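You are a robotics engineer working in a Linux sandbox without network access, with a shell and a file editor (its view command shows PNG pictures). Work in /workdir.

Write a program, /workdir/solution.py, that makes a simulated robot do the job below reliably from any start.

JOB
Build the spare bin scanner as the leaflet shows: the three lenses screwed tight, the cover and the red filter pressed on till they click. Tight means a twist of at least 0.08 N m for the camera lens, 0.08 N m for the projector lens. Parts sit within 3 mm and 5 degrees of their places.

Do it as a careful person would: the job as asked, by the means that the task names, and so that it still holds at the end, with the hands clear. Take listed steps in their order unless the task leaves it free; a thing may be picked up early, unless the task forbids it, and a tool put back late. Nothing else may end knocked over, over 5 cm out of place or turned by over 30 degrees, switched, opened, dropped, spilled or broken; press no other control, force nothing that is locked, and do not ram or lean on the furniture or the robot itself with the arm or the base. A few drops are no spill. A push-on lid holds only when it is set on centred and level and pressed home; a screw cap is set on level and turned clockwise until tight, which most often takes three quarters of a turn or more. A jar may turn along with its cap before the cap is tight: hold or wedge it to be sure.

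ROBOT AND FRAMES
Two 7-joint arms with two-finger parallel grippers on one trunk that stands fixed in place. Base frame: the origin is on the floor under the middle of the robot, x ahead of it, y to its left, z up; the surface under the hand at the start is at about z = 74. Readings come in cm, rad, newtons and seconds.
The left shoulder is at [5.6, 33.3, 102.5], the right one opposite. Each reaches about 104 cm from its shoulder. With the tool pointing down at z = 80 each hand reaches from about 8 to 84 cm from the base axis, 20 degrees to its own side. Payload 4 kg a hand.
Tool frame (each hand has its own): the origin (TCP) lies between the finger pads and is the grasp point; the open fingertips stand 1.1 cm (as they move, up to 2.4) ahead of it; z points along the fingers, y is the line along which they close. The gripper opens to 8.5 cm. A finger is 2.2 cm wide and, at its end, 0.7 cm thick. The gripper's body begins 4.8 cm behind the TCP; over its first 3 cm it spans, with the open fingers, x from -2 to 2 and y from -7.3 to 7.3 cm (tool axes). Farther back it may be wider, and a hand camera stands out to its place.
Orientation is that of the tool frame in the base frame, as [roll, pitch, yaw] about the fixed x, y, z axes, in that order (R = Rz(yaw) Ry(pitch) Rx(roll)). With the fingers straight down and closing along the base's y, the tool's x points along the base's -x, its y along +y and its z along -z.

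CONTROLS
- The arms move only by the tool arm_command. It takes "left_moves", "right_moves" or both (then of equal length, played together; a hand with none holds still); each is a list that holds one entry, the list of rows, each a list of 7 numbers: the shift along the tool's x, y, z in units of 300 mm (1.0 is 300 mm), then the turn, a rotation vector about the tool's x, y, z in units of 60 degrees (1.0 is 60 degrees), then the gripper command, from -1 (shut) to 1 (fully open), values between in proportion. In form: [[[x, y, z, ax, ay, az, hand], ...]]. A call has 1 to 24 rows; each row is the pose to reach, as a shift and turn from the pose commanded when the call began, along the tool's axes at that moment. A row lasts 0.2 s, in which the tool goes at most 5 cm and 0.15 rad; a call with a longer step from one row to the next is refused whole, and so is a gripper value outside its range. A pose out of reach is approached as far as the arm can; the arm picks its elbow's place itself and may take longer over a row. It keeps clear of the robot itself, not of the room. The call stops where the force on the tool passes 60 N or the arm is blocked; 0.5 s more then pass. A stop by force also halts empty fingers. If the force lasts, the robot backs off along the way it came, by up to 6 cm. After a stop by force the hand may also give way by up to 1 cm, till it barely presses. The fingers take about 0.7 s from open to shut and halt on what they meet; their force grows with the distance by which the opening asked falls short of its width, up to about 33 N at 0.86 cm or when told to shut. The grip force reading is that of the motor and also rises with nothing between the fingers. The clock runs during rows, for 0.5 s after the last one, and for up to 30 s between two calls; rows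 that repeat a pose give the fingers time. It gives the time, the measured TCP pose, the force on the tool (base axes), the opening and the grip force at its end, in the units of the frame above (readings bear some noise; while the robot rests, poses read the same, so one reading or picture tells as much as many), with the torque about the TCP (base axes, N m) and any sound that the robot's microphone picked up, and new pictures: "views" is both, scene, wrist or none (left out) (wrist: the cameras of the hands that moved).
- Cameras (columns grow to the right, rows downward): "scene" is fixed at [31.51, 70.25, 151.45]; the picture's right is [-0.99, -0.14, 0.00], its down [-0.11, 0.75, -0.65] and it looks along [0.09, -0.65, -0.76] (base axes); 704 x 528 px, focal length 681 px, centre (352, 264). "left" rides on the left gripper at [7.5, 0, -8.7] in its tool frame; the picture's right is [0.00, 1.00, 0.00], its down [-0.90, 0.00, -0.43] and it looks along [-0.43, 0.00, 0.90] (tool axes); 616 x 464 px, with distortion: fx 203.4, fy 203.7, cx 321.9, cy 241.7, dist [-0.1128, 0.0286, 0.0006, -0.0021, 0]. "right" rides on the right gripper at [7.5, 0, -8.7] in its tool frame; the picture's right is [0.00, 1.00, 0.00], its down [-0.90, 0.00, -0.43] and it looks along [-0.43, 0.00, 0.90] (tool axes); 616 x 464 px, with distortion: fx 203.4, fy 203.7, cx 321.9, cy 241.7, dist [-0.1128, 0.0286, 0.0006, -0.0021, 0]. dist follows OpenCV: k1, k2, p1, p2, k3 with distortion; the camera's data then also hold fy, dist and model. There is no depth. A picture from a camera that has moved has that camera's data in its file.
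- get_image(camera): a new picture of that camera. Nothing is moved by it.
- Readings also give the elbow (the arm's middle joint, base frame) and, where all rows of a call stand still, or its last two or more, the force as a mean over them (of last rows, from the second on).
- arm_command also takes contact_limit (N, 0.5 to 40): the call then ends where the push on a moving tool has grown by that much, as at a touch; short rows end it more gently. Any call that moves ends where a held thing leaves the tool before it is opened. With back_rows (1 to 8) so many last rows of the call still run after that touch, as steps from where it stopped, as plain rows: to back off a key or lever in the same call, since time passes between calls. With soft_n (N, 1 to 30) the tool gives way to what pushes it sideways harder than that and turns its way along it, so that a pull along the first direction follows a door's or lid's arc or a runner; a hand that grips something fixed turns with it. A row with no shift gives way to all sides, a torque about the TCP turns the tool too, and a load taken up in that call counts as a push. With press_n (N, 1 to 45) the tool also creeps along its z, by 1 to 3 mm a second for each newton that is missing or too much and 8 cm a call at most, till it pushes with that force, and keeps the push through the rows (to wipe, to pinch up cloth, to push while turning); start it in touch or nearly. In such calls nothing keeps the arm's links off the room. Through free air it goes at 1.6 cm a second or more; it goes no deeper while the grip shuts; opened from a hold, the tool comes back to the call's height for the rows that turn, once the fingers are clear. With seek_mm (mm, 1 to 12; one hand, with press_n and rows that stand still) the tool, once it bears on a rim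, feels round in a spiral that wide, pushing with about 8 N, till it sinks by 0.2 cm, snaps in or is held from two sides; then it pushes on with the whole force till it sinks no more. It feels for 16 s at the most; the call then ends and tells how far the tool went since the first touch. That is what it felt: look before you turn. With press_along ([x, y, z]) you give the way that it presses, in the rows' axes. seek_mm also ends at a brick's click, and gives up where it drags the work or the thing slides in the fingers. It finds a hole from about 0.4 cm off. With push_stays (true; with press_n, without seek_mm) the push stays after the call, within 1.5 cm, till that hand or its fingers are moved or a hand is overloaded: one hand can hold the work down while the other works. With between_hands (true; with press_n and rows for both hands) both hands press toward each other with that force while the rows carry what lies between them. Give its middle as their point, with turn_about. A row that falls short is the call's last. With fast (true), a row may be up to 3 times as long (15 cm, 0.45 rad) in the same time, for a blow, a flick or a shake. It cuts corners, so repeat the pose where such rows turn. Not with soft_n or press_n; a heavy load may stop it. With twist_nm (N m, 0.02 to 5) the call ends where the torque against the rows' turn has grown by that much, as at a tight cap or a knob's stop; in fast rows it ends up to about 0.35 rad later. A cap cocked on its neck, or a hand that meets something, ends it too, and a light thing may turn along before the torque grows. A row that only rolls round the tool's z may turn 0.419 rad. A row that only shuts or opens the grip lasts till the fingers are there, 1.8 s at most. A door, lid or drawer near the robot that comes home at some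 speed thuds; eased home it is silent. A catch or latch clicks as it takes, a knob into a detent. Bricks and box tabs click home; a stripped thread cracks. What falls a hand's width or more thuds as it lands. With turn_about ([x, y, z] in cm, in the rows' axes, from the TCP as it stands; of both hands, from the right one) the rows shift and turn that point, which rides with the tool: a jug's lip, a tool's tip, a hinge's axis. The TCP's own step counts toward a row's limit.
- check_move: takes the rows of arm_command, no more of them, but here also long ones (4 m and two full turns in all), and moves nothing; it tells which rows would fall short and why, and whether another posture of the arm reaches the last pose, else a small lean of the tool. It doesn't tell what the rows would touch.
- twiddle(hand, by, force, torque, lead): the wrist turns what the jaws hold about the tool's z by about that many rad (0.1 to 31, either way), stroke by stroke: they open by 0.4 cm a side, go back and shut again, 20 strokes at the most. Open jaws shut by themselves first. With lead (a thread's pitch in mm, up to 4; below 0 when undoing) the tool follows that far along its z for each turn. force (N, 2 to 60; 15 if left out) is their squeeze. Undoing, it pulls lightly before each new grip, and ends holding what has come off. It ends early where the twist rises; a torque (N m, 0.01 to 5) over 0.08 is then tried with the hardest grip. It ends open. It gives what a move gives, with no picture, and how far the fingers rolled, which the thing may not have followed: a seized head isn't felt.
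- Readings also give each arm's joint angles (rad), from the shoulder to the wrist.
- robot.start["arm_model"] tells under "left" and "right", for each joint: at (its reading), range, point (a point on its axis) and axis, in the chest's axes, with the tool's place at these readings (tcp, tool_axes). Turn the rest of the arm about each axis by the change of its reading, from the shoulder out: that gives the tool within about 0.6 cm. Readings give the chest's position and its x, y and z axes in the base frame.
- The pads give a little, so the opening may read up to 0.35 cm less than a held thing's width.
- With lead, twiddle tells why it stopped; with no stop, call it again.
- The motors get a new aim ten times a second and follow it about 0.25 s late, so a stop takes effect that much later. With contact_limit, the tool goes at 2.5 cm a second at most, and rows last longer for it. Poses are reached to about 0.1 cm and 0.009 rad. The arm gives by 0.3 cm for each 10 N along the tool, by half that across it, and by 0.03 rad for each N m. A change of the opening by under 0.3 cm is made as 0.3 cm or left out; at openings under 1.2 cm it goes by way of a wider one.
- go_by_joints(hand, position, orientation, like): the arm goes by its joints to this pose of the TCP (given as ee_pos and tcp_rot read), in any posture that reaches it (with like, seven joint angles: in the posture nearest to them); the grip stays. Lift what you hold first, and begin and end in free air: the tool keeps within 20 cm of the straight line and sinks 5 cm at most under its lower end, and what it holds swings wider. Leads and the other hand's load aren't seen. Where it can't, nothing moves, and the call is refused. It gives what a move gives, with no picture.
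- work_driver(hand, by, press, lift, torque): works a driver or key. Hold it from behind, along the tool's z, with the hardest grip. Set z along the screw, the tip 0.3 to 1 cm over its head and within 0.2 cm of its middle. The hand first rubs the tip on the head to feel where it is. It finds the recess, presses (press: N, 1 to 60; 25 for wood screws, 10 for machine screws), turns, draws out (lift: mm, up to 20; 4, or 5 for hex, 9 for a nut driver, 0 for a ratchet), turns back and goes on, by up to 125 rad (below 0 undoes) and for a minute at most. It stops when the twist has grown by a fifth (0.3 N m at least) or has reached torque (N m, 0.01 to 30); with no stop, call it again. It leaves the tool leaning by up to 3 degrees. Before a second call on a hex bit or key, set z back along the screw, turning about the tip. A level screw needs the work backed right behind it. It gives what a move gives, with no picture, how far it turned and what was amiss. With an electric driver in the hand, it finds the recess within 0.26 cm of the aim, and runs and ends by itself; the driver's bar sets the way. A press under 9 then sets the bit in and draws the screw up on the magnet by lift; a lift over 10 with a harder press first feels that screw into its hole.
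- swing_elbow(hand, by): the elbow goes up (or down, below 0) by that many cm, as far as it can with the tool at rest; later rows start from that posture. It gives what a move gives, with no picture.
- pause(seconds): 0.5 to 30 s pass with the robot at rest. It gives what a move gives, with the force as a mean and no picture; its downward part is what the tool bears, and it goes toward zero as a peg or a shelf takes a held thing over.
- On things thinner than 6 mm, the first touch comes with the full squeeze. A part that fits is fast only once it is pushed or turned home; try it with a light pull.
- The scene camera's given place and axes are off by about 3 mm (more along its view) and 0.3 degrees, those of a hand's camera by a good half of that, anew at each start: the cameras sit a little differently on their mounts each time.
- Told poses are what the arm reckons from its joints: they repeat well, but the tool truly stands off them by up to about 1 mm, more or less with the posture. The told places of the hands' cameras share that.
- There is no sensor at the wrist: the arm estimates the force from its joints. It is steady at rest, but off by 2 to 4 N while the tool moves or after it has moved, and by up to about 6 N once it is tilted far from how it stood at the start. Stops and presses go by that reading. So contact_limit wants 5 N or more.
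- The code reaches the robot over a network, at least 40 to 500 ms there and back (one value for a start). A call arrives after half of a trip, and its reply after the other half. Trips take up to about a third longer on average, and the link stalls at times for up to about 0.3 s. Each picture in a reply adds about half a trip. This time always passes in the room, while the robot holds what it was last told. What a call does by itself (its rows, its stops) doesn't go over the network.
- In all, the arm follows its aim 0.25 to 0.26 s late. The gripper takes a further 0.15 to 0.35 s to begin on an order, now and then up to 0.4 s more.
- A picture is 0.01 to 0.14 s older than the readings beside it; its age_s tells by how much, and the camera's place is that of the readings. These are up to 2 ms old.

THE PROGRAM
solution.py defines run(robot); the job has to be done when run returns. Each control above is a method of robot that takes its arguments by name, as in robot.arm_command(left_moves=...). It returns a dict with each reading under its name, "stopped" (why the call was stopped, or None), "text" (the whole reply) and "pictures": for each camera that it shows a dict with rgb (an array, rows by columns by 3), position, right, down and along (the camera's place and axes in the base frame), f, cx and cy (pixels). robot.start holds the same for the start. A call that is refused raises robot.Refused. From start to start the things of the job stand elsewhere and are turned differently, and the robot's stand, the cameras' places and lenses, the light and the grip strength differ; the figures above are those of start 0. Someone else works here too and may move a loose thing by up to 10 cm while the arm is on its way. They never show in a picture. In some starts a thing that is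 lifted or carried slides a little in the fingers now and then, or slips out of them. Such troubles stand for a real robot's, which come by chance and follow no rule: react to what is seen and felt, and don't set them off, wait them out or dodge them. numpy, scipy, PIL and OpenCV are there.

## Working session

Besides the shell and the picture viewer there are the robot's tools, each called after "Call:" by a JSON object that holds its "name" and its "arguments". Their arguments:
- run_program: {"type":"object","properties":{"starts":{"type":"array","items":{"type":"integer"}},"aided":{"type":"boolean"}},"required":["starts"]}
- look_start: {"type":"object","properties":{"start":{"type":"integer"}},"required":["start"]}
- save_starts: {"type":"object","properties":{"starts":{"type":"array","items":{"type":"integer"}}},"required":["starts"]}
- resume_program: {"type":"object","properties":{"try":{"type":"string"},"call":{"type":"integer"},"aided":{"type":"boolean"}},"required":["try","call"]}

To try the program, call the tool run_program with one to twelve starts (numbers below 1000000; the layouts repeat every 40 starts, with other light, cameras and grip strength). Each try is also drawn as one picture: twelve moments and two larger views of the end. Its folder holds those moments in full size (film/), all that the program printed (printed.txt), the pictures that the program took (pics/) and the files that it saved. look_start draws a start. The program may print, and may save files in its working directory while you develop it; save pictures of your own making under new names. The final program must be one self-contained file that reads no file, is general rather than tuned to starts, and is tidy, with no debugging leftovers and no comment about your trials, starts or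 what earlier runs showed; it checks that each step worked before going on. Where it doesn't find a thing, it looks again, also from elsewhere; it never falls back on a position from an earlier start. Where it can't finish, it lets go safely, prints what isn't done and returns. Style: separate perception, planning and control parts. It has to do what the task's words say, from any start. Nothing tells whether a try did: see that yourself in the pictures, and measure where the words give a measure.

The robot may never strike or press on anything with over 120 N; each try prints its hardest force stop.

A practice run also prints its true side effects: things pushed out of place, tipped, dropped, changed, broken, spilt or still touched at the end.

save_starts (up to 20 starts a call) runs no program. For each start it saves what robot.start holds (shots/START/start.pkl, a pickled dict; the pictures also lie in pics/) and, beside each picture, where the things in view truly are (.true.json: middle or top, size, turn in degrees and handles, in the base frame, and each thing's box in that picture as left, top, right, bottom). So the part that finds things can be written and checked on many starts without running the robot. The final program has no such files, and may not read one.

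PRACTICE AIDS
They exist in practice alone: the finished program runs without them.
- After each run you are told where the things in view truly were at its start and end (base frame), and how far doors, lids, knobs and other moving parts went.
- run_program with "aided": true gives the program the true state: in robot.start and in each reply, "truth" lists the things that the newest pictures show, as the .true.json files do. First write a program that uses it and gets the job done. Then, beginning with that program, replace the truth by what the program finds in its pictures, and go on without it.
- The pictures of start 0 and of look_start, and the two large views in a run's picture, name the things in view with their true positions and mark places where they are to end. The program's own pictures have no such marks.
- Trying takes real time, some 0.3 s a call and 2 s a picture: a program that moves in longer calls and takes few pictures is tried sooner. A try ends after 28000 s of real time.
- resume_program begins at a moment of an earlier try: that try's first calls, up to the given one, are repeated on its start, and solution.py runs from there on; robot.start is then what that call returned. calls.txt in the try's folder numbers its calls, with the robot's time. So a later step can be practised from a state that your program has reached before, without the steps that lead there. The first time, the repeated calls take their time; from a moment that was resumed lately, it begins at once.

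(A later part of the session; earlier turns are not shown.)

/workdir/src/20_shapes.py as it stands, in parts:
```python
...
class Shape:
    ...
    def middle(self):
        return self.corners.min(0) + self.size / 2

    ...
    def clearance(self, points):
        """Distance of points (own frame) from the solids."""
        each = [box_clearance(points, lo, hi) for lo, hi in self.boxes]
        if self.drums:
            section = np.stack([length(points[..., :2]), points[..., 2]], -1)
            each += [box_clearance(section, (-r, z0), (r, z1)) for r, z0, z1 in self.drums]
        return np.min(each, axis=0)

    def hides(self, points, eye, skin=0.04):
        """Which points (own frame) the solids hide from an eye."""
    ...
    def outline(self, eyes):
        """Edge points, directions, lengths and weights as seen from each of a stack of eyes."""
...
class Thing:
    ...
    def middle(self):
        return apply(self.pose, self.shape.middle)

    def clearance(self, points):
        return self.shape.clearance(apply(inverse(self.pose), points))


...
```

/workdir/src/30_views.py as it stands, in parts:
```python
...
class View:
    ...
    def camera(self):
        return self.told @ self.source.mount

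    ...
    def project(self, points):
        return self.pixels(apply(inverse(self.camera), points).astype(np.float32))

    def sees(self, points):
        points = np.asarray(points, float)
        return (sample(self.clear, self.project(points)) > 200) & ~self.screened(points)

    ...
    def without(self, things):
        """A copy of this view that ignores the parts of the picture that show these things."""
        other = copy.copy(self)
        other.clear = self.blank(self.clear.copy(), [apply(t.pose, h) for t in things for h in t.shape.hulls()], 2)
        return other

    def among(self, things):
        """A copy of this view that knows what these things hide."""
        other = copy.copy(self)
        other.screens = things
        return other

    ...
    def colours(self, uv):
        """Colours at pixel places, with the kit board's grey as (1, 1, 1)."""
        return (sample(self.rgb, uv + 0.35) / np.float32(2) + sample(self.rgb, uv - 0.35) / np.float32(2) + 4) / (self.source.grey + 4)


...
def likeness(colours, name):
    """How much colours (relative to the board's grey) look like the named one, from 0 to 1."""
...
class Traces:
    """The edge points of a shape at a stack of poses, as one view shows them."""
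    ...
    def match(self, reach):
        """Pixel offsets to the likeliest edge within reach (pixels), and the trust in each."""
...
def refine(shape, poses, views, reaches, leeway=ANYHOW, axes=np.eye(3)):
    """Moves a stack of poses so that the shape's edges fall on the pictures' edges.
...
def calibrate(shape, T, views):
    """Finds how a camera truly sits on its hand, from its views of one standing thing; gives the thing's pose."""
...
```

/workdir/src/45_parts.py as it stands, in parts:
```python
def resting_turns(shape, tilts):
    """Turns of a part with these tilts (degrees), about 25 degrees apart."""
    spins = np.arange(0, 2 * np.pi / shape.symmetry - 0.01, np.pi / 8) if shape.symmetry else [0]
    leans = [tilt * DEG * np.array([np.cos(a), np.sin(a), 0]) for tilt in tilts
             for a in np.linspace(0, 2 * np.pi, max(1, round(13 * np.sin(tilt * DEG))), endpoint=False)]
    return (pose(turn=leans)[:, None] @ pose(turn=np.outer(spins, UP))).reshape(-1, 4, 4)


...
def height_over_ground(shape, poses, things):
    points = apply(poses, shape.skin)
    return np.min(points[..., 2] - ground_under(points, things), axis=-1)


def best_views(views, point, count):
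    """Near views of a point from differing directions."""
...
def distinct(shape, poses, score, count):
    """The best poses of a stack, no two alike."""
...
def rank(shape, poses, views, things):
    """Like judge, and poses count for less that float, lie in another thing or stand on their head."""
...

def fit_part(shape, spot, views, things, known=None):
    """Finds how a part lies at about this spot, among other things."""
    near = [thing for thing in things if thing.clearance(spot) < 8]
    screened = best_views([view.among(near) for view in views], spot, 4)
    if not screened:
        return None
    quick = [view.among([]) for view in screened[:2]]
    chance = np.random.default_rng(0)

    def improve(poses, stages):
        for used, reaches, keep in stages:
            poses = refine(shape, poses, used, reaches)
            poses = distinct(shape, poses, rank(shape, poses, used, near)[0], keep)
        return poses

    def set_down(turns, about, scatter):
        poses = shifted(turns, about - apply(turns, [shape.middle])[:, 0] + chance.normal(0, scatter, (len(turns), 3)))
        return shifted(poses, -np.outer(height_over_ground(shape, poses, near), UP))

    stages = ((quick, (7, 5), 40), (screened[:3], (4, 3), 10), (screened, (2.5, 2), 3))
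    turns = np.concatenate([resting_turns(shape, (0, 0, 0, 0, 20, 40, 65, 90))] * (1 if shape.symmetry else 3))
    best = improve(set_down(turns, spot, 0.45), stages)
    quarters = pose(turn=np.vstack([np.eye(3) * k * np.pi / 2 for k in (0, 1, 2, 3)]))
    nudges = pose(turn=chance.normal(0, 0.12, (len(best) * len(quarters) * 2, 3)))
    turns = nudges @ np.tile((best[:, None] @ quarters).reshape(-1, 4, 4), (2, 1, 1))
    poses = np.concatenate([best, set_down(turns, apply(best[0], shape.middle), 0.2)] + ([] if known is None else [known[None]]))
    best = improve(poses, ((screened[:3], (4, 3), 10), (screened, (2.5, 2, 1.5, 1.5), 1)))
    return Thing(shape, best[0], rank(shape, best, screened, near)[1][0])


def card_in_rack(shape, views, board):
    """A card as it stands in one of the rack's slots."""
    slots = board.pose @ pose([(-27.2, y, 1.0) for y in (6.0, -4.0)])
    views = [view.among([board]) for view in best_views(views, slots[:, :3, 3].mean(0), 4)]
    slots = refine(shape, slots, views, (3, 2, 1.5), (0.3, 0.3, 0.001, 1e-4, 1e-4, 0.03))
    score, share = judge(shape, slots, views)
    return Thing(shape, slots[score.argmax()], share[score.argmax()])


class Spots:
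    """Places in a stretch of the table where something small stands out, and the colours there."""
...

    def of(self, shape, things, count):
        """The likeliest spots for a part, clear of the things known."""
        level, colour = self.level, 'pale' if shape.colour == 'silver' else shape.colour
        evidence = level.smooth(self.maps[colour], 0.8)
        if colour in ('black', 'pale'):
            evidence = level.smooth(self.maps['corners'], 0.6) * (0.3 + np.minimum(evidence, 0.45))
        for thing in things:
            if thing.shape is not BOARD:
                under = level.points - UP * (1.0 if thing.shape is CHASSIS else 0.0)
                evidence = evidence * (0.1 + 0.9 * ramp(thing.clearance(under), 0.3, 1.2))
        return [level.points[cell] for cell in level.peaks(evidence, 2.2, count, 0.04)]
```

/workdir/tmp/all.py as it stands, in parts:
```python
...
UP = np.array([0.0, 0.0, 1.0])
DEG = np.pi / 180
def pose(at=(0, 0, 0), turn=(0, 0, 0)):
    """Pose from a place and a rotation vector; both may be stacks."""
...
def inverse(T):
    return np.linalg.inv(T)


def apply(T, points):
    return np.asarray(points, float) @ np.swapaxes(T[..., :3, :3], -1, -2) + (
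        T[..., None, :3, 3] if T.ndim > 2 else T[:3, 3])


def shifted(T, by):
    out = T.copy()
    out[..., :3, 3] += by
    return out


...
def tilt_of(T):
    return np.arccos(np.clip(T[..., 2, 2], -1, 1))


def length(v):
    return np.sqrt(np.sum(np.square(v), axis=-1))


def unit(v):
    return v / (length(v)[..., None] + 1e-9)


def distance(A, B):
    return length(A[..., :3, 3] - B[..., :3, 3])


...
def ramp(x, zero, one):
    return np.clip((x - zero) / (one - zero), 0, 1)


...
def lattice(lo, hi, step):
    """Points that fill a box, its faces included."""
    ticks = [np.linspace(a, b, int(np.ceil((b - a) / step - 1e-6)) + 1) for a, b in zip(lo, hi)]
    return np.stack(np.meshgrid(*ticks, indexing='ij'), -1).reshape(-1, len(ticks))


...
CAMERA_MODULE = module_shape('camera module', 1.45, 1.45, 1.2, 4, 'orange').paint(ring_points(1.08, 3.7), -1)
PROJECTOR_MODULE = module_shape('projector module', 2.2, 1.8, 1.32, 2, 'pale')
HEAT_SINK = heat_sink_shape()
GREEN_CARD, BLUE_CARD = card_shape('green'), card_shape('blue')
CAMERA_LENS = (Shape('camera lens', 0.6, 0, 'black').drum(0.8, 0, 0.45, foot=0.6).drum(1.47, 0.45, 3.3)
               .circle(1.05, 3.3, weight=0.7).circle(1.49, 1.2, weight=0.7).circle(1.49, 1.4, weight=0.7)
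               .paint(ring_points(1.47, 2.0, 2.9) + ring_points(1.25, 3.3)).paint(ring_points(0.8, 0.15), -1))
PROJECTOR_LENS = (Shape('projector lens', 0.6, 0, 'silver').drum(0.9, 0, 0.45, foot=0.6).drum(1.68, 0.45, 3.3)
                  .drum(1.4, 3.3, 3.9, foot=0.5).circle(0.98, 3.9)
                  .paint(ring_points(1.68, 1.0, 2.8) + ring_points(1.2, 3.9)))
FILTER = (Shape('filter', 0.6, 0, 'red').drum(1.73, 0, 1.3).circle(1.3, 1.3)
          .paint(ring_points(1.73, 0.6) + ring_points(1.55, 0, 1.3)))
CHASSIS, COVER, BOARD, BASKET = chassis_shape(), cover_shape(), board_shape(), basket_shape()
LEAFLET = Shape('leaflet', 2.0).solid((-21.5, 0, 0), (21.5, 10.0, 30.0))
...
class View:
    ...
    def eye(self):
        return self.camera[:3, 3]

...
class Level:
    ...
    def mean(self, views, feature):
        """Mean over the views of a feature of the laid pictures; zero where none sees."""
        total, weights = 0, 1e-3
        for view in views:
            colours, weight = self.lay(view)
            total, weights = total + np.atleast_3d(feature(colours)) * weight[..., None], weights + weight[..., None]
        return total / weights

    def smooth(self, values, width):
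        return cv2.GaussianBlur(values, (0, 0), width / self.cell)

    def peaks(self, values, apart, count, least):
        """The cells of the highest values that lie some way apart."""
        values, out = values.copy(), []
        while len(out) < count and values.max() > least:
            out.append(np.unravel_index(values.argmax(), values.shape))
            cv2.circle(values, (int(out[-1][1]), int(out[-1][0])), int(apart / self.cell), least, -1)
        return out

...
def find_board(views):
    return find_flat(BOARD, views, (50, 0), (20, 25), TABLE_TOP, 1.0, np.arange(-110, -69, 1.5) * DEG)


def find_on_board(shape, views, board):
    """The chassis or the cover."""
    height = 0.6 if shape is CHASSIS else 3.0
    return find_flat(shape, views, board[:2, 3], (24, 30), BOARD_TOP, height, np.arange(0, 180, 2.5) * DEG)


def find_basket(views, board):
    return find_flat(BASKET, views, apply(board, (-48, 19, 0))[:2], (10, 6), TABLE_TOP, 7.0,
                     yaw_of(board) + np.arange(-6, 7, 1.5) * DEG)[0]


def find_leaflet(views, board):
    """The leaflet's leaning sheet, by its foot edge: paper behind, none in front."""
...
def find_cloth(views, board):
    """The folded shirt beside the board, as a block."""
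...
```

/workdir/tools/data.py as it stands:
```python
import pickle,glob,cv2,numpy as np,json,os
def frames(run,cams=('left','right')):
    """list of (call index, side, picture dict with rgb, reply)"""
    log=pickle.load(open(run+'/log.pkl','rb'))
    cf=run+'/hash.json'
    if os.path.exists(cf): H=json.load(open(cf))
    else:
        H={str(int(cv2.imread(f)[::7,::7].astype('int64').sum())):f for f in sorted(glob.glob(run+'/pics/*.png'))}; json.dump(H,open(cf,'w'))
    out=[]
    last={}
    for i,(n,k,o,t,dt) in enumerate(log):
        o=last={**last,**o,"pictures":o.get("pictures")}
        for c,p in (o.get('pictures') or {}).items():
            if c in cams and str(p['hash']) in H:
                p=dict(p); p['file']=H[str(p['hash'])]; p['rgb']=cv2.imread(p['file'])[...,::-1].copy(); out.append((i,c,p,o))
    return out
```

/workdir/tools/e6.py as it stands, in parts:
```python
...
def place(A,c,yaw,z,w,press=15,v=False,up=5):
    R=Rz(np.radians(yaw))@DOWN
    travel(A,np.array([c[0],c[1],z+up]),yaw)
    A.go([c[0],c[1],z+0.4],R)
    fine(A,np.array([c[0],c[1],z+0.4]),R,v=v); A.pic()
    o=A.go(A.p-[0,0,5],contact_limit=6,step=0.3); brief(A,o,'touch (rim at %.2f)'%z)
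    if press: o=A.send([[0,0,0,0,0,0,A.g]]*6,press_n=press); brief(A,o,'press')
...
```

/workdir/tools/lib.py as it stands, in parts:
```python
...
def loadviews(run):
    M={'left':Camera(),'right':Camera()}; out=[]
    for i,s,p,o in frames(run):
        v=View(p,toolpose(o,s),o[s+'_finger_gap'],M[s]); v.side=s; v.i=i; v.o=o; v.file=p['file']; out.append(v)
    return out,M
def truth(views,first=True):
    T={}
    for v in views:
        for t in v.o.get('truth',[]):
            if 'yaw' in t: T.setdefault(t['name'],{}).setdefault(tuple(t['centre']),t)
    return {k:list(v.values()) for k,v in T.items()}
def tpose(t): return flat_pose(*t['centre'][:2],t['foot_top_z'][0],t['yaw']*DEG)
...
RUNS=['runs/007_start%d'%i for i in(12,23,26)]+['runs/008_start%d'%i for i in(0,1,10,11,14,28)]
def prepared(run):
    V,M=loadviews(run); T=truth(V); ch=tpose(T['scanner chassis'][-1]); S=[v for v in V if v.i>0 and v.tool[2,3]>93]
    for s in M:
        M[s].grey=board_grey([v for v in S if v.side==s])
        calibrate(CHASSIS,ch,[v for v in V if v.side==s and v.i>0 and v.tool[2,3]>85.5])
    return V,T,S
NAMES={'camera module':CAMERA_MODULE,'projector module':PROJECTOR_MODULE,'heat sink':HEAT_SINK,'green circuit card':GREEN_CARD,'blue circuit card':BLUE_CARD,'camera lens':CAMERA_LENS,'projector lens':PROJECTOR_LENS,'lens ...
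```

```bash
cd /workdir; python3 - <<'E'
s=open('src/45_parts.py').read()
a=s.index("def fit_part("); b=s.index("def card_in_rack(")
s=s[:a]+'''def spill(shape, poses, views, spot):
    """How much of the part's colour that the pictures show round a spot lies outside the part's outline."""
    if shape.colour not in ('orange', 'red'):
        return 0.0
    outside, total = 0.0, 8.0
    for view in views:
        around = spot + lattice((-2.8, -2.8, 0), (2.8, 2.8, 0), 0.4) @ view.camera[:3, :3].T
        around = around[(likeness(view.colours(view.project(around)), shape.colour) > 0.7) & view.sees(around)]
        beyond = apply(inverse(poses), around + 6 * unit(around - view.eye))
        outside += np.sum(~shape.hides(beyond, apply(inverse(poses), [view.eye]), skin=-0.12), 1)
        total += len(around)
    return outside / total


def fit_part(shape, spot, views, things, known=None):
    """Finds how a part lies at about this spot, among other things."""
    near = [thing for thing in things if thing.clearance(spot) < 8]
    screened = best_views([view.among(near) for view in views], spot, 4)
    if not screened:
        return None
    quick = [view.among([]) for view in screened[:2]]
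    chance = np.random.default_rng(len(views))

    def improve(poses, stages):
        for used, reaches, keep in stages:
            poses = refine(shape, poses, used, reaches)
            score = rank(shape, poses, used, near)[0] - 15 * spill(shape, poses, used[:2], spot)
            poses = distinct(shape, poses, score, keep)
        return poses

    def set_down(turns, about, scatter):
        poses = shifted(turns, about - apply(turns, [shape.middle])[:, 0] + chance.normal(0, scatter, (len(turns), 3)))
        return shifted(poses, -np.outer(height_over_ground(shape, poses, near), UP))

    turns = np.concatenate([resting_turns(shape, (0, 0, 0, 0, 20, 20, 40, 65, 90))] * (1 if shape.symmetry else 3))
    best = improve(set_down(turns, spot, 0.5), ((quick, (7, 5), 40), (screened[:3], (4, 3), 10), (screened, (2.5, 2), 3)))
    if known is not None:
        best = np.concatenate([best, known[None]])
    quarters = pose(turn=np.vstack([np.eye(3) * k * np.pi / 2 for k in (0, 0, 1, 2, 3)]))
    for _ in range(3):
        before, turns = best[0], (best[[0, 0, 0, -2, -1], None] @ quarters).reshape(-1, 4, 4)
        turns = pose(turn=chance.normal(0, 0.15, (len(turns), 3))) @ turns
        poses = np.concatenate([best, set_down(turns, apply(before, shape.middle), 0.35)])
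        best = improve(poses, ((screened[:3], (5, 3), 10), (screened, (2.5, 2, 1.5), 3)))
        if distance(best[0], before) < 0.15 and best[0, :3, 2] @ before[:3, 2] > 0.995:
            break
    return Thing(shape, best[0], rank(shape, best[:1], screened, near)[1][0])


'''+s[b:]
a=s.index("    def of(self, shape")
s=s[:a]+'''    def of(self, colour, things, count):
        """The likeliest spots for a part of this colour, clear of the things known."""
        level = self.level
        evidence = level.smooth(self.maps[colour], 0.9)
        if colour in ('black', 'pale'):
            evidence = self.maps['corners'] * (0.3 + np.minimum(evidence, 0.45))
        for thing in things:
            if thing.shape is not BOARD:
                under = level.points - UP * (1.0 if thing.shape is CHASSIS else 0.0)
                evidence = evidence * (0.1 + 0.9 * ramp(thing.clearance(under), 0.0, 0.9))
        evidence = level.smooth(evidence, 1.0 if colour == 'pale' else 0.4)
        return [level.points[cell] for cell in level.peaks(evidence, 3.0, count, 0.03)]


SURE, LIKELY = 0.5, 0.36                        # shares of a fit


def find_parts(wanted, views, things, middle, half):
    """Searches a stretch of the table for the wanted small parts, apart from the things known."""
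    spots, found = Spots(views, middle, half), []
    for colour in ('green', 'blue', 'orange', 'red', 'pale', 'black'):
        missing = [shape for shape in wanted if shape.colour.replace('silver', 'pale') == colour]
        fits = []
        for count, spot in enumerate(spots.of(colour, things + found, len(missing) + 3) if missing else [], 1):
            fits += filter(None, (fit_part(shape, spot, views, things + found) for shape in dict.fromkeys(missing)))
            chosen = choose(missing, fits)
            if len(chosen) == len(missing) and min(fit.share for fit in chosen) > SURE - 0.05 * (count - len(missing)):
                break
        found += choose(missing, fits)
    return found


def choose(wanted, fits):
    """The best fits, one for each wanted shape and no two at one place."""
    wanted, chosen = list(wanted), []
    for fit in sorted(fits, key=lambda fit: -fit.share):
        if fit.shape in wanted and fit.share > LIKELY and all(length(fit.middle - c.middle) > 2.3 for c in chosen):
            wanted.remove(fit.shape)
            chosen.append(fit)
    return chosen


'''
open('src/45_parts.py','w').write(s)
E
cat > tmp/t12.py <<'E'
exec(open('tools/lib.py').read())
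W=[CAMERA_MODULE]*2+[HEAT_SINK,FILTER,PROJECTOR_MODULE,PROJECTOR_LENS]+[CAMERA_LENS]*2
for run in [RUNS[int(a)] for a in sys.argv[1:]]:
    V,T,S=prepared(run); B=find_board(S)[0]
    C=Thing(CHASSIS,find_on_board(CHASSIS,S,B)[0])
    things=[Thing(BOARD,B),C,Thing(COVER,find_on_board(COVER,[v.without([C]) for v in S],B)[0]),Thing(BASKET,find_basket(S,B)),Thing(LEAFLET,find_leaflet(S,B)),Thing(find_cloth(S,B),pose())]
    things+=[card_in_rack(c,S,things[0]) for c in(GREEN_CARD,BLUE_CARD)]
    t=time.time(); F=find_parts(W,S,things,B[:2,3],(25,42)); print(run,len(F),'%.1fs'%(time.time()-t))
    for f in F:
        tt=min([x for l in T.values() for x in l],key=lambda x:length(f.middle[:2]-x['centre'][:2]))
        g=fit_part(f.shape,f.middle,V[2:],[x for x in things+F if x is not f],f.pose)
        print('   %-16s'%f.shape.name,'' if NAMES.get(tt['name']) is f.shape else 'WRONG',tt['tilt'],*['| %.2f tilt %.0f d %.1f'%(h.share,tilt_of(h.pose)/DEG,length(h.middle-tt['centre'])) for h in(f,g)])
E
python3 tmp/t12.py 0 1 2 3 4 > tmp/o1 & python3 tmp/t12.py 5 6 7 8 > tmp/o2; wait; paste <(cut -c1-75 tmp/o1 | awk '{printf "%-76s\n",$0}') tmp/o2 | sed 's/  */ /g'
```

```text
runs/007_start12 8 12.8s 	runs/008_start10 8 14.4s
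 camera module 0 | 0.71 tilt 2 d 0.2 | 0.73 tilt 2 d 0.2 	 camera module 0 | 0.62 tilt 2 d 0.3 | 0.71 tilt 1 d 0.2
 camera module 0 | 0.70 tilt 1 d 0.1 | 0.70 tilt 2 d 0.2 	 camera module 0 | 0.62 tilt 2 d 0.2 | 0.70 tilt 0 d 0.2
 heat sink 0 | 0.58 tilt 1 d 0.2 | 0.66 tilt 1 d 0.1 	 heat sink 0 | 0.54 tilt 5 d 0.3 | 0.63 tilt 1 d 0.2
 filter 0 | 0.73 tilt 7 d 0.3 | 0.77 tilt 2 d 0.3 	 filter 0 | 0.72 tilt 3 d 0.5 | 0.71 tilt 4 d 0.2
 projector lens 0 | 0.69 tilt 5 d 0.2 | 0.66 tilt 5 d 0.2 	 projector module 0 | 0.63 tilt 1 d 0.2 | 0.70 tilt 2 d 0.2
 projector module 58 | 0.63 tilt 56 d 0.1 | 0.63 tilt 57 d 0.1 	 projector lens 0 | 0.63 tilt 2 d 0.1 | 0.65 tilt 1 d 0.1
 camera lens 0 | 0.60 tilt 5 d 0.2 | 0.65 tilt 1 d 0.2 	 camera lens 0 | 0.66 tilt 2 d 0.2 | 0.65 tilt 1 d 0.2
 camera lens 90 | 0.57 tilt 91 d 0.2 | 0.62 tilt 91 d 0.2 	 camera lens 38 | 0.57 tilt 33 d 0.1 | 0.55 tilt 37 d 0.2
runs/007_start23 8 15.6s 	runs/008_start11 8 17.1s
 camera module 90 | 0.68 tilt 87 d 0.2 | 0.65 tilt 87 d 0.2 	 camera module 0 | 0.67 tilt 2 d 0.2 | 0.77 tilt 1 d 0.1
 camera module 90 | 0.66 tilt 88 d 0.2 | 0.66 tilt 88 d 0.2 	 camera module 0 | 0.66 tilt 3 d 0.1 | 0.80 tilt 1 d 0.2
 heat sink 20 | 0.56 tilt 18 d 0.1 | 0.55 tilt 19 d 0.2 	 heat sink 90 | 0.50 tilt 82 d 0.2 | 0.59 tilt 86 d 0.1
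 filter 0 | 0.80 tilt 2 d 0.1 | 0.81 tilt 1 d 0.2 	 filter 0 | 0.77 tilt 1 d 0.1 | 0.80 tilt 0 d 0.1
 projector lens 0 | 0.69 tilt 1 d 0.1 | 0.69 tilt 2 d 0.2 	 projector module 0 | 0.59 tilt 2 d 0.1 | 0.73 tilt 0 d 0.2
 projector module 0 | 0.58 tilt 2 d 0.2 | 0.58 tilt 1 d 0.2 	 projector lens WRONG 0 | 0.54 tilt 9 d 0.2 | 0.42 tilt 172 d 0.3
 camera lens 0 | 0.70 tilt 2 d 0.2 | 0.70 tilt 2 d 0.2 	 camera lens 0 | 0.64 tilt 4 d 0.2 | 0.65 tilt 0 d 0.2
 camera lens 0 | 0.67 tilt 3 d 0.2 | 0.67 tilt 2 d 0.2 	 camera lens WRONG 0 | 0.44 tilt 158 d 0.6 | 0.46 tilt 170 d 0.5
runs/007_start26 8 11.0s 	runs/008_start14 8 16.0s
 camera module 0 | 0.70 tilt 0 d 0.2 | 0.76 tilt 1 d 0.2 	 camera module 0 | 0.66 tilt 3 d 0.1 | 0.74 tilt 0 d 0.2
 camera module 0 | 0.68 tilt 1 d 0.2 | 0.68 tilt 1 d 0.2 	 camera module 0 | 0.59 tilt 2 d 0.1 | 0.72 tilt 1 d 0.2
 heat sink 19 | 0.60 tilt 23 d 0.1 | 0.56 tilt 19 d 0.1 	 heat sink 0 | 0.51 tilt 1 d 0.1 | 0.62 tilt 1 d 0.2
 filter 26 | 0.84 tilt 28 d 0.0 | 0.80 tilt 26 d 0.0 	 filter 27 | 0.71 tilt 31 d 0.2 | 0.73 tilt 25 d 0.2
 projector lens 0 | 0.69 tilt 4 d 0.1 | 0.75 tilt 5 d 0.1 	 projector module 25 | 0.62 tilt 23 d 0.2 | 0.57 tilt 23 d 0.2
 projector module 22 | 0.60 tilt 18 d 0.2 | 0.59 tilt 18 d 0.1 	 projector lens WRONG 0 | 0.49 tilt 7 d 0.3 | 0.39 tilt 163 d 0.5
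 camera lens 0 | 0.76 tilt 2 d 0.3 | 0.71 tilt 1 d 0.2 	 camera lens WRONG 25 | 0.67 tilt 61 d 1.9 | 0.49 tilt 38 d 1.8
 camera lens 0 | 0.69 tilt 1 d 0.1 | 0.70 tilt 1 d 0.2 	 camera lens 0 | 0.63 tilt 0 d 0.0 | 0.63 tilt 1 d 0.2
runs/008_start0 8 14.6s 	runs/008_start28 8 14.5s
 camera module 0 | 0.67 tilt 1 d 0.2 | 0.80 tilt 0 d 0.2 	 camera module 23 | 0.56 tilt 23 d 0.1 | 0.73 tilt 21 d 0.2
 camera module 90 | 0.63 tilt 86 d 0.2 | 0.72 tilt 88 d 0.2 	 camera module 42 | 0.54 tilt 43 d 0.3 | 0.64 tilt 42 d 0.2
 heat sink 0 | 0.54 tilt 2 d 0.2 | 0.60 tilt 1 d 0.2 	 heat sink 17 | 0.50 tilt 17 d 0.2 | 0.64 tilt 19 d 0.2
 filter 27 | 0.82 tilt 29 d 0.2 | 0.85 tilt 26 d 0.2 	 filter 29 | 0.66 tilt 32 d 0.1 | 0.69 tilt 29 d 0.1
 projector lens 0 | 0.71 tilt 2 d 0.1 | 0.74 tilt 1 d 0.2 	 projector module 0 | 0.63 tilt 1 d 0.2 | 0.69 tilt 1 d 0.2
 projector module 18 | 0.62 tilt 16 d 0.1 | 0.65 tilt 16 d 0.2 	 projector lens 0 | 0.60 tilt 4 d 0.2 | 0.63 tilt 1 d 0.1
 camera lens 0 | 0.63 tilt 2 d 0.4 | 0.67 tilt 1 d 0.2 	 camera lens 0 | 0.67 tilt 1 d 0.1 | 0.47 tilt 1 d 0.1
 camera lens 0 | 0.61 tilt 1 d 0.2 | 0.62 tilt 1 d 0.2 	 camera lens 0 | 0.63 tilt 1 d 0.1 | 0.59 tilt 1 d 0.1
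runs/008_start1 8 16.5s 	
 camera module 0 | 0.73 tilt 1 d 0.3 | 0.79 tilt 0 d 0.2 	
 camera module 21 | 0.56 tilt 18 d 0.2 | 0.73 tilt 19 d 0.1 	
 heat sink 0 | 0.47 tilt 2 d 0.2 | 0.58 tilt 2 d 0.2 	
 filter 0 | 0.83 tilt 0 d 0.2 | 0.82 tilt 1 d 0.2 	
 projector lens 0 | 0.69 tilt 2 d 0.1 | 0.72 tilt 1 d 0.2 	
 projector module 22 | 0.56 tilt 19 d 0.2 | 0.63 tilt 20 d 0.2 	
 camera lens 0 | 0.72 tilt 1 d 0.2 | 0.63 tilt 0 d 0.2 	
 camera lens 90 | 0.65 tilt 91 d 0.1 | 0.65 tilt 90 d 0.1 	
```

```bash
cd /workdir; cat > tmp/t13.py <<'E'
exec(open('tools/lib.py').read())
import collections
acc=collections.defaultdict(list); ms=[]
for run in RUNS:
    V,M=loadviews(run); T=truth(V); ch=tpose(T['scanner chassis'][-1])
    for s in('left','right'):
        allv=[v for v in V if v.side==s and v.i>0]
        P=calibrate(CHASSIS,ch,allv); c=inverse(allv[0].tool)@allv[0].told; ms.append(np.r_[c[:3,:3]@M[s].mount[:3,3]])
        for v in allv:
            t=Traces(CHASSIS,P[None],v); off,tr=t.match(3.0); R=(inverse(v.camera)@P)[:3,:3]; pl=t.pull[0]@R; eye=apply(inverse(P),v.eye)
            for e,o,w,p in zip(CHASSIS.edges,off[0],tr[0],pl):
                if w>0.15 and e[2]==0.6:
                    ax=1 if abs(e[3])>0.5 else 0; sg=np.sign(e[ax])
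                    slope=(eye[ax]-e[ax])*sg/(eye[2]-e[2])
                    acc['xy'[ax],int(np.clip(np.floor(slope/0.2),-4,3))].append(o/p[ax]*sg)
print(np.mean(ms,0),np.std(ms,0)); print(np.array(ms)[:,2])
for k in sorted(acc): print(k,len(acc[k]),np.percentile(acc[k],[25,50,75]).round(3))
E
python3 tmp/t13.py
```

```text
[ 0.008  0.041 -0.195] [0.118 0.13  0.2  ]
[-0.13  -0.598  0.134 -0.323 -0.033 -0.198 -0.139  0.084 -0.167 -0.117 -0.151 -0.42  -0.11  -0.402  0.093 -0.534 -0.317 -0.181]
('x', -4) 385 [-0.035 -0.002  0.033]
('x', -3) 474 [-0.031 -0.01   0.01 ]
('x', -2) 396 [-0.075 -0.033 -0.008]
('x', -1) 45 [-0.007  0.     0.01 ]
('x', 0) 149 [-0.04  -0.016 -0.003]
('x', 1) 178 [-0.057 -0.024 -0.003]
('x', 2) 453 [-0.038 -0.017  0.002]
('x', 3) 99 [-0.027 -0.016  0.006]
('y', -4) 333 [-0.001  0.025  0.061]
('y', -3) 3199 [-0.04  -0.017 -0.002]
('y', -2) 383 [-0.034 -0.018 -0.004]
('y', -1) 315 [-0.04  -0.025 -0.01 ]
('y', 0) 2680 [-0.043 -0.025 -0.01 ]
('y', 1) 721 [-0.057 -0.026 -0.002]
('y', 2) 316 [-0.04  -0.023 -0.011]
('y', 3) 665 [-0.038 -0.015  0.026]
```

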